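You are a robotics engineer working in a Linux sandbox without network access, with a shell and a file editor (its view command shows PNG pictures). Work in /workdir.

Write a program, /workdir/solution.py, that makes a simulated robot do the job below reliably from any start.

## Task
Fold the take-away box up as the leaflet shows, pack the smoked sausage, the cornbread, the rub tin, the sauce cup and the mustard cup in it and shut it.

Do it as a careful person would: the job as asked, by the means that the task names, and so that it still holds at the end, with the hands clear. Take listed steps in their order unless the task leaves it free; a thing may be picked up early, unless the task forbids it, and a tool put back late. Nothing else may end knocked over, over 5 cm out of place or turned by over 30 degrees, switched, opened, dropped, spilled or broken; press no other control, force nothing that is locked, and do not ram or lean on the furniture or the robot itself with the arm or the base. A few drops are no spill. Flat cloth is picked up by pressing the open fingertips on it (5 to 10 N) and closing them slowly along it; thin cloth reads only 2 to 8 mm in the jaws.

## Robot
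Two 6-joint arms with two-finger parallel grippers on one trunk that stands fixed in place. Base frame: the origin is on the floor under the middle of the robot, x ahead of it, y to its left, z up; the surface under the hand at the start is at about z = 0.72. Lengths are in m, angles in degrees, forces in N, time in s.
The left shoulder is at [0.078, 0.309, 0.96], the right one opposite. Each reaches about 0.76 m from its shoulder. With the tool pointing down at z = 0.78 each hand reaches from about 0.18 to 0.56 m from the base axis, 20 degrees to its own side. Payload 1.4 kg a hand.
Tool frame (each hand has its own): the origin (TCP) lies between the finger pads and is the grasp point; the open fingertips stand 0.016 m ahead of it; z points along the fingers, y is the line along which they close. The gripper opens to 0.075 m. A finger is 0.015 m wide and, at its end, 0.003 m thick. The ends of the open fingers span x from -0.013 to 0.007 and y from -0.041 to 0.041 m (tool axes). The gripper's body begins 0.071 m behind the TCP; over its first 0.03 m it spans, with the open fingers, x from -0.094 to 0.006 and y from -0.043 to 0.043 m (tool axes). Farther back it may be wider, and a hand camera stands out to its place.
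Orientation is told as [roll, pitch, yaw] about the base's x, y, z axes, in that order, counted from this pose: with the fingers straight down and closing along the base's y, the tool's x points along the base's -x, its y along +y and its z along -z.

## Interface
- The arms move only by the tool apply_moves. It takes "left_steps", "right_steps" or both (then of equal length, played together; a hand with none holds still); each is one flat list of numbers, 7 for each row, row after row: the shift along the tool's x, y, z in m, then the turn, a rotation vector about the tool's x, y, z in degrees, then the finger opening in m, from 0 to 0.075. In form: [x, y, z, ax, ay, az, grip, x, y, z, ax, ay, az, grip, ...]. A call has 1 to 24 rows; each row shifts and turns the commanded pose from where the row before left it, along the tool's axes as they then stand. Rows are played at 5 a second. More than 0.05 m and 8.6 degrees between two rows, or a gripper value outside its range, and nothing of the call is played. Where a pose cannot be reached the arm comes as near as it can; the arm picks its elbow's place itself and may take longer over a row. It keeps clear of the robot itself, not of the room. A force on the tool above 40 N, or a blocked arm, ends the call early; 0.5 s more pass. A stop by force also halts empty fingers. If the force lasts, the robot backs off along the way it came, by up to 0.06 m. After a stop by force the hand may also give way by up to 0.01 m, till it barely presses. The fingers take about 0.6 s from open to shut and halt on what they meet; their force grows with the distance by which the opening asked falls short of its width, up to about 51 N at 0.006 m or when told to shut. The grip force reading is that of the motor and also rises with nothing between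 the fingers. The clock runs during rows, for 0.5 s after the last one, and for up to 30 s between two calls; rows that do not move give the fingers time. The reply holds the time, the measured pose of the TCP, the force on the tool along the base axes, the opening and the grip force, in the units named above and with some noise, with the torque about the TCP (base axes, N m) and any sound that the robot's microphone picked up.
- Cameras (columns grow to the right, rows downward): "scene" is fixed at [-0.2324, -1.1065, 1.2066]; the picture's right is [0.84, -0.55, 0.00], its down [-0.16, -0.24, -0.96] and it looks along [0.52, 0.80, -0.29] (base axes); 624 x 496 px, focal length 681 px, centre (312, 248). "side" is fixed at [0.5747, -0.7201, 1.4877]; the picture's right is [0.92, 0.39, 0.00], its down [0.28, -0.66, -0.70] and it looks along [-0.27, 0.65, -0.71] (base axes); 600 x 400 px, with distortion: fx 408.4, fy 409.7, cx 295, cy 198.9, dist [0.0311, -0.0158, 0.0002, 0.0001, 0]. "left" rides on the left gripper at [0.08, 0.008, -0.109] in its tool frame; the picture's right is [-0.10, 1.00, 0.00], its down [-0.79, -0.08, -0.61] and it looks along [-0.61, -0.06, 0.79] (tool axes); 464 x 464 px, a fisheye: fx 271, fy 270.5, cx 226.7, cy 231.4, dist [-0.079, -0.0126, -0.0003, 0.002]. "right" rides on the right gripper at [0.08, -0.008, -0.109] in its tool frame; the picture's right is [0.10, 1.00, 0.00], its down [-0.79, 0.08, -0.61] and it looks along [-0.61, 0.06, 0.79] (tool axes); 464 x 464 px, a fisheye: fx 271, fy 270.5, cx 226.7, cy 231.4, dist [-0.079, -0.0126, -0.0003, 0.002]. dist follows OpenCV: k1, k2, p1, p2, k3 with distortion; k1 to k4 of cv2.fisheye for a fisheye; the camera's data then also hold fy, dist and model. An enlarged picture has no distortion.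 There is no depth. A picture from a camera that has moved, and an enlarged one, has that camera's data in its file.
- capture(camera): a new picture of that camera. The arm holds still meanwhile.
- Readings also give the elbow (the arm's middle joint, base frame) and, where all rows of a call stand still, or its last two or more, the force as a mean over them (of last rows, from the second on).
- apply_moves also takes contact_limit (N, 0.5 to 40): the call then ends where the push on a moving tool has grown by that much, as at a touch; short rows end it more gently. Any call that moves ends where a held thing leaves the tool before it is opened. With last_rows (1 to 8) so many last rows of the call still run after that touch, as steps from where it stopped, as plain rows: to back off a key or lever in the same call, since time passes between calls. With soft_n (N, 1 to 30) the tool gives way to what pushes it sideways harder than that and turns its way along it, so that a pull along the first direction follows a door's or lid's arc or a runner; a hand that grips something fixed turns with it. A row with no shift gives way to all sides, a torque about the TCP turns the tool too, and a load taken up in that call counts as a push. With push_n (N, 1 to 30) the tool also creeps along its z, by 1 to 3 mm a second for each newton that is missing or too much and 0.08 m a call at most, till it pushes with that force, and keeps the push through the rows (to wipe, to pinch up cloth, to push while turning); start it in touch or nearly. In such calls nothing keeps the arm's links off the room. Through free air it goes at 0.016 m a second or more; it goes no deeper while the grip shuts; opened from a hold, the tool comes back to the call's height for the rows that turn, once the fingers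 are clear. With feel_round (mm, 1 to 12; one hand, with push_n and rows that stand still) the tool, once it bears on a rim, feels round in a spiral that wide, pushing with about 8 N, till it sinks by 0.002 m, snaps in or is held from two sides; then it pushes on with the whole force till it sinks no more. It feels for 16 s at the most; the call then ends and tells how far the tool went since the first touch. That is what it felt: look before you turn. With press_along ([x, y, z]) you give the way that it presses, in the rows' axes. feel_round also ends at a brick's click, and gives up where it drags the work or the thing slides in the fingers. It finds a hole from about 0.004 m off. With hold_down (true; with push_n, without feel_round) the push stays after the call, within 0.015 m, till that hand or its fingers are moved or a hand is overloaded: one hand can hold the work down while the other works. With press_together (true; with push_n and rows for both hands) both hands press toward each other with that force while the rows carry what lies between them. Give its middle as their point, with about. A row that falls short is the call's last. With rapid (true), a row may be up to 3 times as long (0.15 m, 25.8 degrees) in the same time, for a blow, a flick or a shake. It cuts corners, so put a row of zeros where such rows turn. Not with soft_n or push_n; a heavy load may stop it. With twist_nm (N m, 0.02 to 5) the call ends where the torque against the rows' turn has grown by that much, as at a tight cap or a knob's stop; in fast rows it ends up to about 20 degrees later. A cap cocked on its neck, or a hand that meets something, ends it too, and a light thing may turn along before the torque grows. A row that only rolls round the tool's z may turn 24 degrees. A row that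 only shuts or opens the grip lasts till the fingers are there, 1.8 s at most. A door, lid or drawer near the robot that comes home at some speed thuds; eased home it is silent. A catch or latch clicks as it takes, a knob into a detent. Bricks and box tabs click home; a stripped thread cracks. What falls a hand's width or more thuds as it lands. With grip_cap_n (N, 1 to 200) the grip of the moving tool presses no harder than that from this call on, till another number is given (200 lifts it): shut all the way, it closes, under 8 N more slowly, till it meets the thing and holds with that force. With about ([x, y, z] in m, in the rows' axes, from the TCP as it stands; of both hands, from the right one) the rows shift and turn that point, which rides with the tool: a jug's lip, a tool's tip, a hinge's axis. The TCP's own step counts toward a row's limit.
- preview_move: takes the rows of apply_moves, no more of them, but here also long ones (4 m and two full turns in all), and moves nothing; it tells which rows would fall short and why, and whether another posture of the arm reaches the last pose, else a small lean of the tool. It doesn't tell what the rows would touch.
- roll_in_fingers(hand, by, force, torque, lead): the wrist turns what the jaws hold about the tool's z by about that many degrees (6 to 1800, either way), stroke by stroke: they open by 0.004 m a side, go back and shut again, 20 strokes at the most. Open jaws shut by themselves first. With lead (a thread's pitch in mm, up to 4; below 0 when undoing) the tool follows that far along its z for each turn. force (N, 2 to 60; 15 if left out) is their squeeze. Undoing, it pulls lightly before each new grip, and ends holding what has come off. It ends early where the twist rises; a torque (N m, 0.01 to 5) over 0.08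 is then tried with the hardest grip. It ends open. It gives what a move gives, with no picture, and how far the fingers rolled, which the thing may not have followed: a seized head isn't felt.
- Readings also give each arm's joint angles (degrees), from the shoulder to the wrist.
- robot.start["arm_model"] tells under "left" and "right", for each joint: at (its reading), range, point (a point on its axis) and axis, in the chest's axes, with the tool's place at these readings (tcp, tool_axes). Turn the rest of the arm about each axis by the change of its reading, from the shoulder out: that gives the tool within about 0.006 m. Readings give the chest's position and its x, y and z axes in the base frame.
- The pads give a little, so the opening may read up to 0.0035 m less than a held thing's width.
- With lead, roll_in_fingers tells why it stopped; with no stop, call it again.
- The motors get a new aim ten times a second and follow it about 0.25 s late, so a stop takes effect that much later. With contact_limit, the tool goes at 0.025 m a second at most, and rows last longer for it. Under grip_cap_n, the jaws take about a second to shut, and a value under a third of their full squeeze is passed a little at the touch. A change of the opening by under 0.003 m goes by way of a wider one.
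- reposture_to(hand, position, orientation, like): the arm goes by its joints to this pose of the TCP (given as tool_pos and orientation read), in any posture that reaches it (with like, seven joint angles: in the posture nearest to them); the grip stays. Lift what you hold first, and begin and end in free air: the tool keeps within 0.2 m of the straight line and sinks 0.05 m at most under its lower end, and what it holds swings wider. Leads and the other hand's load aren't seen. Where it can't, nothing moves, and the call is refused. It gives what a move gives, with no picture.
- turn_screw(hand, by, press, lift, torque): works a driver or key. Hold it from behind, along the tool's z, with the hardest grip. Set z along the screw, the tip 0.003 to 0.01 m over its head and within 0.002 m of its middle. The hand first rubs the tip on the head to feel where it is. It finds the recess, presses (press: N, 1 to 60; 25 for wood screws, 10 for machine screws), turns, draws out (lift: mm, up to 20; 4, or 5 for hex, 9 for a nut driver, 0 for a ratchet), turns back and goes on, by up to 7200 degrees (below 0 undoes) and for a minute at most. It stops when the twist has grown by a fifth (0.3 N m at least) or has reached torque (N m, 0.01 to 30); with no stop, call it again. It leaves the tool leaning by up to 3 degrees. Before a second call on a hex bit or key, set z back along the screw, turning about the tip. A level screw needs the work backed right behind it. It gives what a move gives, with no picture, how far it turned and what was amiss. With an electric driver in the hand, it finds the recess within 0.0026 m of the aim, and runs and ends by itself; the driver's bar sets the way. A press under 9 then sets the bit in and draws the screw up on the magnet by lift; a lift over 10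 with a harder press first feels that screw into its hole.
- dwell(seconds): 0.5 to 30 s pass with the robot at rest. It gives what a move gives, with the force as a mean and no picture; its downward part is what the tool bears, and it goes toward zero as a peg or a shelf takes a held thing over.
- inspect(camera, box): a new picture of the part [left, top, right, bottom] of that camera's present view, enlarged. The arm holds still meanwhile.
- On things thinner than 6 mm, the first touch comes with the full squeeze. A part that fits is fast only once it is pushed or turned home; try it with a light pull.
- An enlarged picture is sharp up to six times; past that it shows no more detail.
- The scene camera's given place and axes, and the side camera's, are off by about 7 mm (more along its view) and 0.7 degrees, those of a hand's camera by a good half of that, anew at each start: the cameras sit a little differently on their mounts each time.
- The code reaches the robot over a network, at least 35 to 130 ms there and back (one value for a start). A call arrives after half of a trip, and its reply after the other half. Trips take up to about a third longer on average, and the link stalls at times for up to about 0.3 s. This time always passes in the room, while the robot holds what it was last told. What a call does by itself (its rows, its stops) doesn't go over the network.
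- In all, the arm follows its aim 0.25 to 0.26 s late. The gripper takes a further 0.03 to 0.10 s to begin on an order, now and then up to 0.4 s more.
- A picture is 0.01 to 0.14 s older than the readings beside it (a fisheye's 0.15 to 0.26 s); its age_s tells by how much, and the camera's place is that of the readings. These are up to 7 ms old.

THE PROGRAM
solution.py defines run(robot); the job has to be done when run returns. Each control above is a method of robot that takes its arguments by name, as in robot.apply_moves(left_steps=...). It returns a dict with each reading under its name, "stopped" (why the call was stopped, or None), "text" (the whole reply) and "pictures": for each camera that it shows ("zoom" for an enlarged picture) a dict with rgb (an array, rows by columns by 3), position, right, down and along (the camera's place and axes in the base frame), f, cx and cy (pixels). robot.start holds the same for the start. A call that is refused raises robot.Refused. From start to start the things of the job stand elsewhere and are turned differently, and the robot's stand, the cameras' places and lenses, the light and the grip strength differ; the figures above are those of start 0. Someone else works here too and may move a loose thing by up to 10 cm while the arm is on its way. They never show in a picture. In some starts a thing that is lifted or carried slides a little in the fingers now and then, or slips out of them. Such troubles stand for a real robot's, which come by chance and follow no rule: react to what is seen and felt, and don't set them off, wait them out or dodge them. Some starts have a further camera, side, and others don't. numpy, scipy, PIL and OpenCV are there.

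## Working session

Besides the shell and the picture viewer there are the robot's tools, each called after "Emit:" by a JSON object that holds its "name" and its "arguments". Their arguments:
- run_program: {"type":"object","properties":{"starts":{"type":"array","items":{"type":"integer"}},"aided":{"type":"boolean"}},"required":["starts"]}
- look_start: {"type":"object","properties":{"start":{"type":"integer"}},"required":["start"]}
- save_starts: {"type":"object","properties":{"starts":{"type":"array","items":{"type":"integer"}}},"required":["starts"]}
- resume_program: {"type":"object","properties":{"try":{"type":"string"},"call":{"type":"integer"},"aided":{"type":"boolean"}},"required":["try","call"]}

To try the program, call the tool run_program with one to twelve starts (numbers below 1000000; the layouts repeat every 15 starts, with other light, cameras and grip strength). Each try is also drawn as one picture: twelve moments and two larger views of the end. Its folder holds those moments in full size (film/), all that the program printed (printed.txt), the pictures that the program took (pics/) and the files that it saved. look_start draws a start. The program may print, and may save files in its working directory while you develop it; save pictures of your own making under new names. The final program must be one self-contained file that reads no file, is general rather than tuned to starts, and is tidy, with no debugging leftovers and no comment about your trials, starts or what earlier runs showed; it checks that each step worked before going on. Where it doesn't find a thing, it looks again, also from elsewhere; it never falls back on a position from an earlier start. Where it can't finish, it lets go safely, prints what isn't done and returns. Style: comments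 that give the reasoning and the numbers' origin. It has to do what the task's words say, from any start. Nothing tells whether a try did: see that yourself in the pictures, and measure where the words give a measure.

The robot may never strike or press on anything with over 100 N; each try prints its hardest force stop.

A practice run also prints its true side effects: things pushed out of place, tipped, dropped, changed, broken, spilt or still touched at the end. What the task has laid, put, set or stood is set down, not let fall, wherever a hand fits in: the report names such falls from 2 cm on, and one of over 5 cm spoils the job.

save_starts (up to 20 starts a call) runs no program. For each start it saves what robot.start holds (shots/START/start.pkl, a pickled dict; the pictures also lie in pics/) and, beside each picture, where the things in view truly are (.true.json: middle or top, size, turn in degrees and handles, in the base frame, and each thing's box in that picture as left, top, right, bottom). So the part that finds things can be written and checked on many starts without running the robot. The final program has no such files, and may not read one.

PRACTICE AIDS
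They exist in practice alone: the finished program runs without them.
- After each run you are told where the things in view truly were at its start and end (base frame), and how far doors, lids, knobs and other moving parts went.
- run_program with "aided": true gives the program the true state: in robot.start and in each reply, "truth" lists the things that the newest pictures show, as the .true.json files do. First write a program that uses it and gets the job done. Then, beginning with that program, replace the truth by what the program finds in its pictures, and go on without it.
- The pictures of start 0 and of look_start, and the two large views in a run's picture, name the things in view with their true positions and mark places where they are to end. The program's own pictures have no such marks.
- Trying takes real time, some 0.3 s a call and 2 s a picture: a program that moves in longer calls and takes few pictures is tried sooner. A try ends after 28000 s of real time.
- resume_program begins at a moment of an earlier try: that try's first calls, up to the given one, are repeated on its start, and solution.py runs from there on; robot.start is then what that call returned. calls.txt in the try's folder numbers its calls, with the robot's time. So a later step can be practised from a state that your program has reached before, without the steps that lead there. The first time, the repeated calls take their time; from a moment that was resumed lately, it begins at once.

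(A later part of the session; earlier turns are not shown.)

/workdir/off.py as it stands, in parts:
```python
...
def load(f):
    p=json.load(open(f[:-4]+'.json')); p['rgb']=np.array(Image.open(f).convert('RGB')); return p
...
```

Emit:
{"name": "run_program", "arguments": {"starts": [0,2,3,5,9,10,11,13], "aided": true}}

```text
start 0: the program ran to its end; ended at 29 s after 22 calls; force stops 0; side effects: none; picture: runs/076_start0/film.png
truly, at the start (base frame, m): take-away box middle [0.472, 0.021, 0.721], turned 153.0 degrees; smoked sausage middle [0.554, 0.41, 0.739], turned 106.0 degrees; take-away box inside top [0.472, 0.02, 0.723], turned 153.0 degrees; cornbread middle [0.587, 0.294, 0.741], turned 16.0 degrees; rub tin middle [0.291, -0.408, 0.739], turned 91.0 degrees; sauce cup middle [0.461, -0.406, 0.742], turned 91.0 degrees; mustard cup middle [0.376, -0.407, 0.742], turned 91.0 degrees; take-away box lid middle [0.371, -0.181, 0.721], turned to 0.0 degrees (shut 90.0, open 0.0); take-away box lid flap middle [0.323, -0.276, 0.721], turned to 0.0 degrees (shut 90.0, open 0.0); take-away box right lid wing middle [0.264, -0.131, 0.721], turned to 0.0 degrees (shut 90.0, open 0.0); take-away box left lid wing middle [0.474, -0.237, 0.721], turned to 0.0 degrees (shut 90.0, open 0.0); take-away box back wall middle [0.42, -0.082, 0.721], turned to -0.0 degrees (shut 90.0, open 0.0); take-away box right back ear middle [0.306, -0.024, 0.721], turned to 0.0 degrees (shut 90.0, open 0.0); sauce board middle [0.376, -0.407, 0.724], turned 91.0 degrees; take-away box left back ear middle [0.535, -0.139, 0.721], turned to 0.0 degrees (shut 90.0, open 0.0); serving board middle [0.566, 0.366, 0.725], turned 16.0 degrees
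truly, at the end (base frame, m): take-away box middle [0.472, 0.021, 0.721], turned 153.0 degrees; smoked sausage middle [0.554, 0.41, 0.739], turned 106.0 degrees; take-away box inside top [0.472, 0.02, 0.723], turned 153.0 degrees; cornbread middle [0.587, 0.294, 0.741], turned 16.0 degrees; rub tin middle [0.291, -0.408, 0.739], turned 91.0 degrees; sauce cup middle [0.461, -0.406, 0.742], turned 91.0 degrees; mustard cup middle [0.376, -0.407, 0.742], turned 91.0 degrees; sauce board middle [0.376, -0.407, 0.724], turned 91.0 degrees; serving board middle [0.566, 0.366, 0.725], turned 16.0 degrees; take-away box inner wall middle [0.551, 0.178, 0.721], turned to -0.0 degrees (shut 90.0, open 0.0); take-away box lid flap middle [0.323, -0.276, 0.721], turned to 0.0 degrees (shut 90.0, open 0.0); take-away box wall top middle [0.538, 0.151, 0.721], turned to -0.0 degrees (shut 90.0, open 0.0); take-away box front wall middle [0.525, 0.125, 0.721], turned to -0.0 degrees (shut 90.0, open 0.0); take-away box left lid wing middle [0.474, -0.237, 0.721], turned to 0.0 degrees (shut 90.0, open 0.0); take-away box right front ear middle [0.41, 0.182, 0.721], turned to -0.0 degrees (shut 90.0, open 0.0); take-away box lid middle [0.371, -0.181, 0.721], turned to 0.0 degrees (shut 90.0, open 0.0)
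truly, parts that move: take-away box lid turns from 90 (shut) to 0 (open) degrees: 0 at the start, 0 to 0 on the way, 0 at the end; take-away box lid flap turns from 90 (shut) to 0 (open) degrees: 0 at the start, 0 to 0 on the way, 0 at the end; take-away box right lid wing turns from 90 (shut) to 0 (open) degrees: 0 at the start, 0 to 0 on the way, 0 at the end; take-away box left lid wing turns from 90 (shut) to 0 (open) degrees: 0 at the start, 0 to 0 on the way, 0 at the end; take-away box back wall turns from 90 (shut) to 0 (open) degrees: -0 at the start, -0 to -0 on the way, -0 at the end; take-away box right back ear turns from 90 (shut) to 0 (open) degrees: 0 at the start, 0 to 0 on the way, 0 at the end; take-away box left back ear turns from 90 (shut) to 0 (open) degrees: 0 at the start, 0 to 0 on the way, 0 at the end; take-away box right side turns from 90 (shut) to 0 (open) degrees: 0 at the start, 0 to 0 on the way, 0 at the end

start 2: the program ran to its end; ended at 31 s after 22 calls; force stops 0; side effects: none; picture: runs/076_start2/film.png
truly, at the start (base frame, m): take-away box middle [0.483, -0.03, 0.721], turned 171.0 degrees; smoked sausage middle [0.509, 0.403, 0.739], turned 150.0 degrees; take-away box inside top [0.483, -0.031, 0.723], turned 171.0 degrees; cornbread middle [0.613, 0.342, 0.741], turned 60.0 degrees; rub tin middle [0.737, -0.39, 0.739], turned -78.0 degrees; sauce cup middle [0.571, -0.425, 0.742], turned -78.0 degrees; mustard cup middle [0.654, -0.407, 0.742], turned -78.0 degrees; take-away box right front ear middle [0.374, 0.103, 0.721], turned to -0.0 degrees (shut 90.0, open 0.0); take-away box wall top middle [0.505, 0.114, 0.721], turned to -0.0 degrees (shut 90.0, open 0.0); take-away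 box inner wall middle [0.51, 0.143, 0.721], turned to -0.0 degrees (shut 90.0, open 0.0); take-away box front wall middle [0.501, 0.085, 0.721], turned to -0.0 degrees (shut 90.0, open 0.0); take-away box right side middle [0.356, -0.01, 0.721], turned to 0.0 degrees (shut 90.0, open 0.0); take-away box left front ear middle [0.627, 0.064, 0.721], turned to -0.0 degrees (shut 90.0, open 0.0); take-away box right back ear middle [0.339, -0.124, 0.721], turned to 0.0 degrees (shut 90.0, open 0.0); serving board middle [0.548, 0.38, 0.725], turned 60.0 degrees; take-away box back wall middle [0.465, -0.144, 0.721], turned to -0.0 degrees (shut 90.0, open 0.0)
truly, at the end (base frame, m): take-away box middle [0.483, -0.03, 0.721], turned 171.0 degrees; smoked sausage middle [0.509, 0.403, 0.739], turned 150.0 degrees; take-away box inside top [0.483, -0.031, 0.723], turned 171.0 degrees; cornbread middle [0.613, 0.342, 0.741], turned 60.0 degrees; rub tin middle [0.737, -0.39, 0.739], turned -78.0 degrees; sauce cup middle [0.571, -0.425, 0.742], turned -78.0 degrees; mustard cup middle [0.654, -0.407, 0.742], turned -78.0 degrees; sauce board middle [0.654, -0.407, 0.724], turned -78.0 degrees; serving board middle [0.548, 0.38, 0.725], turned 60.0 degrees; take-away box left lid wing middle [0.564, -0.275, 0.721], turned to 0.0 degrees (shut 90.0, open 0.0); take-away box lid flap middle [0.432, -0.358, 0.721], turned to 0.0 degrees (shut 90.0, open 0.0); take-away box inner wall middle [0.51, 0.143, 0.721], turned to -0.0 degrees (shut 90.0, open 0.0); take-away box left back ear middle [0.592, -0.163, 0.721], turned to 0.0 degrees (shut 90.0, open 0.0); take-away box lid middle [0.448, -0.253, 0.721], turned to 0.0 degrees (shut 90.0, open 0.0); take-away box wall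 top middle [0.505, 0.114, 0.721], turned to -0.0 degrees (shut 90.0, open 0.0); take-away box left front ear middle [0.627, 0.064, 0.721], turned to -0.0 degrees (shut 90.0, open 0.0)
truly, parts that move: take-away box right front ear turns from 90 (shut) to 0 (open) degrees: -0 at the start, -0 to -0 on the way, -0 at the end; take-away box wall top turns from 90 (shut) to 0 (open) degrees: -0 at the start, -0 to -0 on the way, -0 at the end; take-away box inner wall turns from 90 (shut) to 0 (open) degrees: -0 at the start, -0 to -0 on the way, -0 at the end; take-away box front wall turns from 90 (shut) to 0 (open) degrees: -0 at the start, -0 to -0 on the way, -0 at the end; take-away box right side turns from 90 (shut) to 0 (open) degrees: 0 at the start, 0 to 0 on the way, 0 at the end; take-away box left front ear turns from 90 (shut) to 0 (open) degrees: -0 at the start, -0 to -0 on the way, -0 at the end; take-away box right back ear turns from 90 (shut) to 0 (open) degrees: 0 at the start, 0 to 0 on the way, 0 at the end; take-away box back wall turns from 90 (shut) to 0 (open) degrees: -0 at the start, -0 to -0 on the way, -0 at the end

start 3: the program ran to its end; ended at 31 s after 22 calls; force stops 0; side effects: none; picture: runs/076_start3/film.png
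truly, at the start (base frame, m): take-away box middle [0.501, -0.132, 0.721], turned 7.0 degrees; smoked sausage middle [0.395, 0.356, 0.739], turned -142.0 degrees; take-away box inside top [0.5, -0.13, 0.723], turned 7.0 degrees; cornbread middle [0.489, 0.43, 0.741], turned 128.0 degrees; rub tin middle [0.57, -0.42, 0.739], turned -87.0 degrees; sauce cup middle [0.4, -0.428, 0.742], turned -87.0 degrees; mustard cup middle [0.485, -0.424, 0.742], turned -87.0 degrees; serving board middle [0.43, 0.384, 0.725], turned 128.0 degrees; take-away box lid flap middle [0.463, 0.198, 0.721], turned to 0.0 degrees (shut 90.0, open 0.0); sauce board middle [0.485, -0.424, 0.724], turned -87.0 degrees; smoker lid middle [0.161, 0.799, 0.872], turned to -0.0 degrees (shut 0.0, open 102.0); take-away box left front ear middle [0.387, -0.261, 0.721], turned to -0.0 degrees (shut 90.0, open 0.0); take-away box left lid wing middle [0.357, 0.083, 0.721], turned to 0.0 degrees (shut 90.0, open 0.0); take-away box lid middle [0.475, 0.093, 0.721], turned to 0.0 degrees (shut 90.0, open 0.0)
truly, at the end (base frame, m): take-away box middle [0.501, -0.132, 0.721], turned 7.0 degrees; smoked sausage middle [0.395, 0.356, 0.739], turned -142.0 degrees; take-away box inside top [0.5, -0.13, 0.723], turned 7.0 degrees; cornbread middle [0.489, 0.43, 0.741], turned 128.0 degrees; rub tin middle [0.57, -0.42, 0.739], turned -87.0 degrees; sauce cup middle [0.4, -0.428, 0.742], turned -87.0 degrees; mustard cup middle [0.485, -0.424, 0.742], turned -87.0 degrees; sauce board middle [0.485, -0.424, 0.724], turned -87.0 degrees; serving board middle [0.43, 0.384, 0.725], turned 128.0 degrees; take-away box inner wall middle [0.521, -0.306, 0.721], turned to 0.0 degrees (shut 90.0, open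 0.0); take-away box wall top middle [0.517, -0.277, 0.721], turned to -0.0 degrees (shut 90.0, open 0.0); take-away box front wall middle [0.514, -0.247, 0.721], turned to -0.0 degrees (shut 90.0, open 0.0); take-away box left front ear middle [0.387, -0.261, 0.721], turned to -0.0 degrees (shut 90.0, open 0.0); take-away box lid flap middle [0.463, 0.198, 0.721], turned to 0.0 degrees (shut 90.0, open 0.0); take-away box right front ear middle [0.641, -0.232, 0.721], turned to -0.0 degrees (shut 90.0, open 0.0); take-away box left side middle [0.373, -0.147, 0.721], turned to 0.0 degrees (shut 90.0, open 0.0)
truly, parts that move: take-away box lid flap turns from 90 (shut) to 0 (open) degrees: 0 at the start, 0 to 0 on the way, 0 at the end; smoker lid turns from 0 (shut) to 102 (open) degrees: -0 at the start, -0 to -0 on the way, -0 at the end; take-away box left front ear turns from 90 (shut) to 0 (open) degrees: -0 at the start, -0 to -0 on the way, -0 at the end; take-away box left lid wing turns from 90 (shut) to 0 (open) degrees: 0 at the start, 0 to 0 on the way, 0 at the end; take-away box lid turns from 90 (shut) to 0 (open) degrees: 0 at the start, 0 to 0 on the way, 0 at the end; take-away box inner wall turns from 90 (shut) to 0 (open) degrees: 0 at the start, 0 to 0 on the way, 0 at the end; take-away box wall top turns from 90 (shut) to 0 (open) degrees: -0 at the start, -0 to -0 on the way, -0 at the end; take-away box front wall turns from 90 (shut) to 0 (open) degrees: -0 at the start, -0 to -0 on the way, -0 at the end

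start 5: the program ran to its end; ended at 30 s after 22 calls; force stops 0; side effects: none; picture: runs/076_start5/film.png
truly, at the start (base frame, m): take-away box middle [0.45, -0.016, 0.721], turned -175.0 degrees; smoked sausage middle [0.361, 0.318, 0.739], turned 168.0 degrees; take-away box inside top [0.45, -0.018, 0.723], turned -175.0 degrees; cornbread middle [0.479, 0.293, 0.741], turned 78.0 degrees; rub tin middle [0.501, -0.447, 0.739], turned -97.0 degrees; sauce cup middle [0.332, -0.426, 0.742], turned -97.0 degrees; mustard cup middle [0.416, -0.437, 0.742], turned -97.0 degrees; take-away box right lid wing middle [0.352, -0.255, 0.721], turned to 0.0 degrees (shut 90.0, open 0.0); take-away box lid flap middle [0.478, -0.347, 0.721], turned to 0.0 degrees (shut 90.0, open 0.0); take-away box lid middle [0.469, -0.242, 0.721], turned to 0.0 degrees (shut 90.0, open 0.0); sauce board middle [0.416, -0.437, 0.724], turned -97.0 degrees; take-away box right front ear middle [0.313, 0.087, 0.721], turned to -0.0 degrees (shut 90.0, open 0.0); take-away box right back ear middle [0.332, -0.142, 0.721], turned to 0.0 degrees (shut 90.0, open 0.0); take-away box right side middle [0.322, -0.027, 0.721], turned to 0.0 degrees (shut 90.0, open 0.0); take-away box back wall middle [0.46, -0.132, 0.721], turned to -0.0 degrees (shut 90.0, open 0.0); take-away box left lid wing middle [0.587, -0.235, 0.721], turned to 0.0 degrees (shut 90.0, open 0.0)
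truly, at the end (base frame, m): take-away box middle [0.45, -0.016, 0.721], turned -175.0 degrees; smoked sausage middle [0.361, 0.318, 0.739], turned 168.0 degrees; take-away box inside top [0.45, -0.018, 0.723], turned -175.0 degrees; cornbread middle [0.479, 0.293, 0.741], turned 78.0 degrees; rub tin middle [0.501, -0.447, 0.739], turned -97.0 degrees; sauce cup middle [0.332, -0.426, 0.742], turned -97.0 degrees; mustard cup middle [0.416, -0.437, 0.742], turned -97.0 degrees; sauce board middle [0.416, -0.437, 0.724], turned -97.0 degrees; serving board middle [0.405, 0.308, 0.725], turned 78.0 degrees; take-away box lid flap middle [0.478, -0.347, 0.721], turned to 0.0 degrees (shut 90.0, open 0.0); take-away box inner wall middle [0.435, 0.158, 0.721], turned to -0.0 degrees (shut 90.0, open 0.0); take-away box wall top middle [0.438, 0.129, 0.721], turned to -0.0 degrees (shut 90.0, open 0.0); take-away box left front ear middle [0.568, 0.109, 0.721], turned to -0.0 degrees (shut 90.0, open 0.0); take-away box right lid wing middle [0.352, -0.255, 0.721], turned to 0.0 degrees (shut 90.0, open 0.0); take-away box front wall middle [0.44, 0.099, 0.721], turned to -0.0 degrees (shut 90.0, open 0.0); take-away box lid middle [0.469, -0.242, 0.721], turned to 0.0 degrees (shut 90.0, open 0.0)
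truly, parts that move: take-away box right lid wing turns from 90 (shut) to 0 (open) degrees: 0 at the start, 0 to 0 on the way, 0 at the end; take-away box lid flap turns from 90 (shut) to 0 (open) degrees: 0 at the start, 0 to 0 on the way, 0 at the end; take-away box lid turns from 90 (shut) to 0 (open) degrees: 0 at the start, 0 to 0 on the way, 0 at the end; take-away box right front ear turns from 90 (shut) to 0 (open) degrees: -0 at the start, -0 to -0 on the way, -0 at the end; take-away box right back ear turns from 90 (shut) to 0 (open) degrees: 0 at the start, 0 to 0 on the way, 0 at the end; take-away box right side turns from 90 (shut) to 0 (open) degrees: 0 at the start, 0 to 0 on the way, 0 at the end; take-away box back wall turns from 90 (shut) to 0 (open) degrees: -0 at the start, -0 to -0 on the way, -0 at the end; take-away box left lid wing turns from 90 (shut) to 0 (open) degrees: 0 at the start, 0 to 0 on the way, 0 at the end

start 9: the program ran to its end; ended at 33 s after 22 calls; force stops 0; side effects: none; picture: runs/076_start9/film.png
truly, at the start (base frame, m): take-away box middle [0.44, 0.123, 0.721], turned 175.0 degrees; smoked sausage middle [0.539, 0.421, 0.739], turned -49.0 degrees; take-away box inside top [0.44, 0.122, 0.723], turned 175.0 degrees; cornbread middle [0.46, 0.512, 0.741], turned -139.0 degrees; rub tin middle [0.431, -0.297, 0.739], turned 87.0 degrees; sauce cup middle [0.601, -0.305, 0.742], turned 87.0 degrees; mustard cup middle [0.516, -0.301, 0.742], turned 87.0 degrees; take-away box lid middle [0.42, -0.102, 0.721], turned to 0.0 degrees (shut 90.0, open 0.0); take-away box right lid wing middle [0.302, -0.095, 0.721], turned to 0.0 degrees (shut 90.0, open 0.0); take-away box lid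 flap middle [0.41, -0.207, 0.721], turned to 0.0 degrees (shut 90.0, open 0.0); take-away box back wall middle [0.429, 0.008, 0.721], turned to -0.0 degrees (shut 90.0, open 0.0); take-away box right back ear middle [0.302, 0.02, 0.721], turned to 0.0 degrees (shut 90.0, open 0.0); take-away box left lid wing middle [0.536, -0.116, 0.721], turned to 0.0 degrees (shut 90.0, open 0.0); sauce board middle [0.516, -0.301, 0.724], turned 87.0 degrees; take-away box right side middle [0.312, 0.135, 0.721], turned to -0.0 degrees (shut 90.0, open 0.0); take-away box right front ear middle [0.323, 0.25, 0.721], turned to -0.0 degrees (shut 90.0, open 0.0)
truly, at the end (base frame, m): take-away box middle [0.44, 0.123, 0.721], turned 175.0 degrees; smoked sausage middle [0.539, 0.421, 0.739], turned -49.0 degrees; take-away box inside top [0.44, 0.122, 0.723], turned 175.0 degrees; cornbread middle [0.46, 0.512, 0.741], turned -139.0 degrees; rub tin middle [0.431, -0.297, 0.739], turned 87.0 degrees; sauce cup middle [0.601, -0.305, 0.742], turned 87.0 degrees; mustard cup middle [0.516, -0.301, 0.742], turned 87.0 degrees; sauce board middle [0.516, -0.301, 0.724], turned 87.0 degrees; serving board middle [0.509, 0.455, 0.725], turned -139.0 degrees; take-away box lid flap middle [0.41, -0.207, 0.721], turned to 0.0 degrees (shut 90.0, open 0.0); take-away box left lid wing middle [0.536, -0.116, 0.721], turned to 0.0 degrees (shut 90.0, open 0.0); take-away box inner wall middle [0.456, 0.298, 0.721], turned to -0.0 degrees (shut 90.0, open 0.0); take-away box lid middle [0.42, -0.102, 0.721], turned to 0.0 degrees (shut 90.0, open 0.0); take-away box wall top middle [0.453, 0.269, 0.721], turned to -0.0 degrees (shut 90.0, open 0.0); take-away box front wall middle [0.45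, 0.239, 0.721], turned to -0.0 degrees (shut 90.0, open 0.0); take-away box right front ear middle [0.323, 0.25, 0.721], turned to -0.0 degrees (shut 90.0, open 0.0)
truly, parts that move: take-away box lid turns from 90 (shut) to 0 (open) degrees: 0 at the start, 0 to 0 on the way, 0 at the end; take-away box right lid wing turns from 90 (shut) to 0 (open) degrees: 0 at the start, 0 to 0 on the way, 0 at the end; take-away box lid flap turns from 90 (shut) to 0 (open) degrees: 0 at the start, 0 to 0 on the way, 0 at the end; take-away box back wall turns from 90 (shut) to 0 (open) degrees: -0 at the start, -0 to -0 on the way, -0 at the end; take-away box right back ear turns from 90 (shut) to 0 (open) degrees: 0 at the start, 0 to 0 on the way, 0 at the end; take-away box left lid wing turns from 90 (shut) to 0 (open) degrees: 0 at the start, 0 to 0 on the way, 0 at the end; take-away box right side turns from 90 (shut) to 0 (open) degrees: -0 at the start, -0 to -0 on the way, -0 at the end; take-away box right front ear turns from 90 (shut) to 0 (open) degrees: -0 at the start, -0 to -0 on the way, -0 at the end

start 10: the program ran to its end; ended at 31 s after 22 calls; force stops 0; side effects: none; picture: runs/076_start10/film.png
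truly, at the start (base frame, m): take-away box middle [0.432, -0.004, 0.721], turned 148.0 degrees; smoked sausage middle [0.33, 0.303, 0.739], turned -172.0 degrees; take-away box inside top [0.431, -0.005, 0.723], turned 148.0 degrees; cornbread middle [0.449, 0.319, 0.741], turned 98.0 degrees; rub tin middle [0.548, -0.436, 0.739], turned -99.0 degrees; sauce cup middle [0.381, -0.409, 0.742], turned -99.0 degrees; mustard cup middle [0.465, -0.423, 0.742], turned -99.0 degrees; take-away box left lid wing middle [0.411, -0.261, 0.721], turned to 0.0 degrees (shut 90.0, open 0.0); sauce board middle [0.465, -0.423, 0.724], turned -99.0 degrees; take-away box lid flap middle [0.256, -0.286, 0.721], turned to 0.0 degrees (shut 90.0, open 0.0); take-away box lid middle [0.312, -0.196, 0.721], turned to -0.0 degrees (shut 90.0, open 0.0); serving board middle [0.375, 0.309, 0.725], turned 98.0 degrees; take-away box left back ear middle [0.48, -0.169, 0.721], turned to 0.0 degrees (shut 90.0, open 0.0); take-away box back wall middle [0.371, -0.102, 0.721], turned to -0.0 degrees (shut 90.0, open 0.0); take-away box right lid wing middle [0.211, -0.137, 0.721], turned to 0.0 degrees (shut 90.0, open 0.0); take-away box left side middle [0.541, -0.072, 0.721], turned to 0.0 degrees (shut 90.0, open 0.0)
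truly, at the end (base frame, m): take-away box middle [0.432, -0.004, 0.721], turned 148.0 degrees; smoked sausage middle [0.33, 0.303, 0.739], turned -172.0 degrees; take-away box inside top [0.431, -0.005, 0.723], turned 148.0 degrees; cornbread middle [0.449, 0.319, 0.741], turned 98.0 degrees; rub tin middle [0.548, -0.436, 0.739], turned -99.0 degrees; sauce cup middle [0.381, -0.409, 0.742], turned -99.0 degrees; mustard cup middle [0.465, -0.423, 0.742], turned -99.0 degrees; sauce board middle [0.465, -0.423, 0.724], turned -99.0 degrees; serving board middle [0.375, 0.309, 0.725], turned 98.0 degrees; take-away box left lid wing middle [0.411, -0.261, 0.721], turned to 0.0 degrees (shut 90.0, open 0.0); take-away box right front ear middle [0.384, 0.161, 0.721], turned to -0.0 degrees (shut 90.0, open 0.0); take-away box inner wall middle [0.524, 0.145, 0.721], turned to -0.0 degrees (shut 90.0, open 0.0); take-away box wall top middle [0.509, 0.12, 0.721], turned to -0.0 degrees (shut 90.0, open 0.0); take-away box front wall middle [0.493, 0.094, 0.721], turned to -0.0 degrees (shut 90.0, open 0.0); take-away box left back ear middle [0.48, -0.169, 0.721], turned to 0.0 degrees (shut 90.0, open 0.0); take-away box lid flap middle [0.256, -0.286, 0.721], turned to 0.0 degrees (shut 90.0, open 0.0)
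truly, parts that move: take-away box left lid wing turns from 90 (shut) to 0 (open) degrees: 0 at the start, 0 to 0 on the way, 0 at the end; take-away box lid flap turns from 90 (shut) to 0 (open) degrees: 0 at the start, 0 to 0 on the way, 0 at the end; take-away box lid turns from 90 (shut) to 0 (open) degrees: -0 at the start, -0 to -0 on the way, -0 at the end; take-away box left back ear turns from 90 (shut) to 0 (open) degrees: 0 at the start, 0 to 0 on the way, 0 at the end; take-away box back wall turns from 90 (shut) to 0 (open) degrees: -0 at the start, -0 to -0 on the way, -0 at the end; take-away box right lid wing turns from 90 (shut) to 0 (open) degrees: 0 at the start, 0 to 0 on the way, 0 at the end; take-away box left side turns from 90 (shut) to 0 (open) degrees: 0 at the start, 0 to 0 on the way, 0 at the end; take-away box right front ear turns from 90 (shut) to 0 (open) degrees: -0 at the start, -0 to -0 on the way, -0 at the end

start 11: the program ran to its end; ended at 31 s after 22 calls; force stops 0; side effects: none; picture: runs/076_start11/film.png
truly, at the start (base frame, m): take-away box middle [0.555, 0.173, 0.721], turned 150.0 degrees; smoked sausage middle [0.487, 0.52, 0.739], turned 171.0 degrees; take-away box inside top [0.554, 0.171, 0.723], turned 150.0 degrees; cornbread middle [0.605, 0.501, 0.741], turned 81.0 degrees; rub tin middle [0.582, -0.281, 0.739], turned -94.0 degrees; sauce cup middle [0.413, -0.268, 0.742], turned -94.0 degrees; mustard cup middle [0.498, -0.275, 0.742], turned -94.0 degrees; sauce board middle [0.498, -0.275, 0.724], turned -94.0 degrees; serving board middle [0.531, 0.513, 0.725], turned 81.0 degrees; take-away box right front ear middle [0.503, 0.337, 0.721], turned to -0.0 degrees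 (shut 90.0, open 0.0); take-away box lid flap middle [0.386, -0.114, 0.721], turned to 0.0 degrees (shut 90.0, open 0.0); take-away box right side middle [0.444, 0.238, 0.721], turned to 0.0 degrees (shut 90.0, open 0.0)
truly, at the end (base frame, m): take-away box middle [0.555, 0.173, 0.721], turned 150.0 degrees; smoked sausage middle [0.487, 0.52, 0.739], turned 171.0 degrees; take-away box inside top [0.554, 0.171, 0.723], turned 150.0 degrees; cornbread middle [0.605, 0.501, 0.741], turned 81.0 degrees; rub tin middle [0.582, -0.281, 0.739], turned -94.0 degrees; sauce cup middle [0.413, -0.268, 0.742], turned -94.0 degrees; mustard cup middle [0.498, -0.275, 0.742], turned -94.0 degrees; sauce board middle [0.498, -0.275, 0.724], turned -94.0 degrees; serving board middle [0.531, 0.513, 0.725], turned 81.0 degrees; take-away box inner wall middle [0.643, 0.324, 0.721], turned to -0.0 degrees (shut 90.0, open 0.0); take-away box wall top middle [0.628, 0.298, 0.721], turned to -0.0 degrees (shut 90.0, open 0.0); take-away box right front ear middle [0.503, 0.337, 0.721], turned to -0.0 degrees (shut 90.0, open 0.0); take-away box lid flap middle [0.386, -0.114, 0.721], turned to 0.0 degrees (shut 90.0, open 0.0); take-away box left lid wing middle [0.54, -0.085, 0.721], turned to 0.0 degrees (shut 90.0, open 0.0); take-away box front wall middle [0.613, 0.273, 0.721], turned to -0.0 degrees (shut 90.0, open 0.0); take-away box lid middle [0.44, -0.022, 0.721], turned to -0.0 degrees (shut 90.0, open 0.0)
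truly, parts that move: take-away box right front ear turns from 90 (shut) to 0 (open) degrees: -0 at the start, -0 to -0 on the way, -0 at the end; take-away box lid flap turns from 90 (shut) to 0 (open) degrees: 0 at the start, 0 to 0 on the way, 0 at the end; take-away box right side turns from 90 (shut) to 0 (open) degrees: 0 at the start, 0 to 0 on the way, 0 at the end; take-away box right back ear turns from 90 (shut) to 0 (open) degrees: 0 at the start, 0 to 0 on the way, 0 at the end; take-away box right lid wing turns from 90 (shut) to 0 (open) degrees: 0 at the start, 0 to 0 on the way, 0 at the end; take-away box lid turns from 90 (shut) to 0 (open) degrees: -0 at the start, -0 to -0 on the way, -0 at the end; take-away box left lid wing turns from 90 (shut) to 0 (open) degrees: 0 at the start, 0 to 0 on the way, 0 at the end; take-away box back wall turns from 90 (shut) to 0 (open) degrees: -0 at the start, -0 to -0 on the way, -0 at the end

start 13: the program ran to its end; ended at 39 s after 23 calls; force stops 0; side effects: none; picture: runs/076_start13/film.png
truly, at the start (base frame, m): take-away box middle [0.378, 0.385, 0.721], turned -145.0 degrees; smoked sausage middle [0.148, 0.612, 0.739], turned -142.0 degrees; take-away box inside top [0.379, 0.384, 0.723], turned -145.0 degrees; cornbread middle [0.242, 0.687, 0.741], turned 128.0 degrees; rub tin middle [0.752, 0.166, 0.739], turned -40.0 degrees; sauce cup middle [0.642, 0.037, 0.742], turned -40.0 degrees; mustard cup middle [0.697, 0.102, 0.742], turned -40.0 degrees; serving board middle [0.183, 0.64, 0.725], turned 128.0 degrees; take-away box right lid wing middle [0.416, 0.13, 0.721], turned to 0.0 degrees (shut 90.0, open 0.0); take-away box right back ear middle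 [0.341, 0.217, 0.721], turned to 0.0 degrees (shut 90.0, open 0.0); take-away box inner wall middle [0.277, 0.528, 0.721], turned to -0.0 degrees (shut 90.0, open 0.0); take-away box wall top middle [0.294, 0.504, 0.721], turned to -0.0 degrees (shut 90.0, open 0.0); take-away box right front ear middle [0.207, 0.405, 0.721], turned to -0.0 degrees (shut 90.0, open 0.0); take-away box front wall middle [0.311, 0.48, 0.721], turned to -0.0 degrees (shut 90.0, open 0.0); take-away box right side middle [0.274, 0.311, 0.721], turned to 0.0 degrees (shut 90.0, open 0.0); take-away box lid middle [0.509, 0.201, 0.721], turned to 0.0 degrees (shut 90.0, open 0.0)
truly, at the end (base frame, m): take-away box middle [0.378, 0.385, 0.721], turned -145.0 degrees; smoked sausage middle [0.148, 0.612, 0.739], turned -142.0 degrees; take-away box inside top [0.379, 0.384, 0.723], turned -145.0 degrees; cornbread middle [0.242, 0.687, 0.741], turned 128.0 degrees; rub tin middle [0.752, 0.166, 0.739], turned -40.0 degrees; sauce cup middle [0.642, 0.037, 0.742], turned -40.0 degrees; mustard cup middle [0.697, 0.102, 0.742], turned -40.0 degrees; sauce board middle [0.697, 0.102, 0.724], turned -40.0 degrees; take-away box lid flap middle [0.571, 0.115, 0.721], turned to 0.0 degrees (shut 90.0, open 0.0); take-away box left lid wing middle [0.607, 0.266, 0.721], turned to 0.0 degrees (shut 90.0, open 0.0); take-away box lid middle [0.509, 0.201, 0.721], turned to 0.0 degrees (shut 90.0, open 0.0); take-away box right lid wing middle [0.416, 0.13, 0.721], turned to 0.0 degrees (shut 90.0, open 0.0); take-away box left back ear middle [0.549, 0.366, 0.721], turned to 0.0 degrees (shut 90.0, open 0.0); take-away box back wall middle [0.445, 0.291, 0.721], turned to -0.0 degrees (shut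 90.0, open 0.0); take-away box right back ear middle [0.341, 0.217, 0.721], turned to 0.0 degrees (shut 90.0, open 0.0); take-away box left side middle [0.483, 0.46, 0.721], turned to 0.0 degrees (shut 90.0, open 0.0)
truly, parts that move: take-away box right lid wing turns from 90 (shut) to 0 (open) degrees: 0 at the start, 0 to 0 on the way, 0 at the end; take-away box right back ear turns from 90 (shut) to 0 (open) degrees: 0 at the start, 0 to 0 on the way, 0 at the end; take-away box inner wall turns from 90 (shut) to 0 (open) degrees: -0 at the start, -0 to -0 on the way, -0 at the end; take-away box wall top turns from 90 (shut) to 0 (open) degrees: -0 at the start, -0 to -0 on the way, -0 at the end; take-away box right front ear turns from 90 (shut) to 0 (open) degrees: -0 at the start, -0 to -0 on the way, -0 at the end; take-away box front wall turns from 90 (shut) to 0 (open) degrees: -0 at the start, -0 to -0 on the way, -0 at the end; take-away box right side turns from 90 (shut) to 0 (open) degrees: 0 at the start, 0 to 0 on the way, 0 at the end; take-away box lid turns from 90 (shut) to 0 (open) degrees: 0 at the start, 0 to 0 on the way, 0 at the end
```

```bash
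cd /workdir; for d in runs/076*; do echo $d; grep -v "look\|MARK" $d/log.txt | cut -c1-260; done
```

```text
runs/076_start0
10 t10 survey [0.467 0.016 2.661] [ 0.2 -0.7  0.2 -0.  -1.  -0.2 -1.   0.2 -0.8  2.2 -0.4 -3.2] |  
[(array([ 0.79, -0.11]), np.float64(0.145)), (array([ 0.37, -0.42]), np.float64(0.018)), (array([0.57, 0.36]), np.float64(0.018))] [0.472 0.021] []
smoked sausage [0.554 0.41  0.739] 0.2
cornbread [0.587 0.294 0.741] 0.2
rub tin [ 0.291 -0.408  0.739] 0.1
mustard cup [ 0.376 -0.407  0.742] 0.0
runs/076_start10
10 t10 survey [ 0.416 -0.001  2.595] [-0.7 -0.5  0.9  3.4 -0.4 -0.5  0.6  0.1 -0.4  3.2 -0.4 -3. ] |  
[(array([ 0.74, -0.04]), np.float64(0.145)), (array([ 0.45, -0.42]), np.float64(0.018)), (array([0.36, 0.32]), np.float64(0.018))] [ 0.432 -0.004] []
smoked sausage [0.33  0.303 0.739] 0.1
cornbread [0.449 0.319 0.741] 0.1
rub tin [ 0.548 -0.436  0.739] 0.2
mustard cup [ 0.465 -0.423  0.742] 0.1
runs/076_start11
10 t10 survey [0.545 0.181 2.624] [ 0.  -0.6  0.1  2.2  2.8 -2.2  0.8 -0.4 -0.2  0.1  0.3 -1.3] |  
[(array([0.85, 0.05]), np.float64(0.145)), (array([ 0.49, -0.26]), np.float64(0.018)), (array([0.52, 0.53]), np.float64(0.018))] [0.555 0.173] []
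smoked sausage [0.487 0.52  0.739] 0.1
cornbread [0.605 0.501 0.741] 0.7
rub tin [ 0.582 -0.281  0.739] 0.3
mustard cup [ 0.498 -0.275  0.742] 0.0
runs/076_start13
10 t11 survey [0.387 0.384 3.761] [-0.4 -0.6 -0.6 -1.5 -0.7 -1.3 -0.4  0.1 -0.3 -0.9 -0.  -0.8] |  
[(array([0.61, 0.59]), np.float64(0.145)), (array([0.7, 0.1]), np.float64(0.018)), (array([0.19, 0.64]), np.float64(0.018))] [0.378 0.385] []
smoked sausage [0.148 0.612 0.739] 0.2
cornbread [0.242 0.687 0.741] 0.1
rub tin [0.752 0.166 0.739] 2.8
mustard cup [0.697 0.102 0.742] 1.8
runs/076_start2
10 t10 survey [ 0.474 -0.027  2.995] [ 0.4 -0.8  0.9  1.5  1.5 -0.4  0.3 -0.3 -0.6  2.2  0.7  1.6] |  
[(array([ 0.79, -0.08]), np.float64(0.145)), (array([0.54, 0.39]), np.float64(0.018)), (array([ 0.64, -0.4 ]), np.float64(0.018))] [ 0.483 -0.03 ] []
smoked sausage [0.509 0.403 0.739] 0.1
cornbread [0.613 0.342 0.741] 0.2
rub tin [ 0.737 -0.39   0.739] 2.7
mustard cup [ 0.654 -0.407  0.742] 0.7
runs/076_start3
10 t10 survey [ 0.498 -0.135  0.113] [-2.   0.2 -1.2  1.9 -4.6  0.2 -0.8 -0.5 -0.2  0.7 -1.  -1.6] |  
[(array([ 0.8 , -0.05]), np.float64(0.145)), (array([ 0.48, -0.43]), np.float64(0.018)), (array([0.43, 0.39]), np.float64(0.018))] [ 0.501 -0.132] []
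smoked sausage [0.395 0.356 0.739] 0.1
cornbread [0.489 0.43  0.741] 0.1
rub tin [ 0.57  -0.42   0.739] 0.3
mustard cup [ 0.485 -0.424  0.742] 0.0
runs/076_start5
10 t11 survey [ 0.436 -0.011  3.246] [-0.5 -0.8  1.   3.3 -0.6  0.4  0.9 -0.4 -0.4  2.4 -0.5 -0.1] |  
[(array([ 0.78, -0.19]), np.float64(0.145)), (array([ 0.4 , -0.43]), np.float64(0.018)), (array([0.38, 0.32]), np.float64(0.018))] [ 0.45  -0.016] []
smoked sausage [0.361 0.318 0.739] 0.1
cornbread [0.479 0.293 0.741] 0.1
rub tin [ 0.501 -0.447  0.739] 0.1
mustard cup [ 0.416 -0.437  0.742] 0.1
runs/076_start9
10 t11 survey [0.444 0.127 3.057] [ 0.2 -0.9  0.  -1.1  2.4  3.7  0.7  0.5 -1.6 -0.4  0.7 -1.4] |  
[(array([0.8 , 0.21]), np.float64(0.145)), (array([ 0.52, -0.3 ]), np.float64(0.018)), (array([0.51, 0.47]), np.float64(0.018))] [0.44  0.123] []
smoked sausage [0.539 0.421 0.739] 0.2
cornbread [0.46  0.512 0.741] 0.0
rub tin [ 0.431 -0.297  0.739] 0.1
mustard cup [ 0.516 -0.301  0.742] 0.1
```

```bash
cd /workdir; cat > tmp/g0.py <<'E'
import pickle,numpy as np,cv2
rows=[]
for s in (2,5,9,13):
    d=pickle.load(open('/workdir/runs/076_start%d/goods.pkl'%s,'rb'))
    rows.append(np.hstack([c[3][20:300,60:400] for c in d['close']]))
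cv2.imwrite('/workdir/tmp/a.png',np.vstack(rows)[...,::-1])
E
python tmp/g0.py
```

```text
(no output)
```

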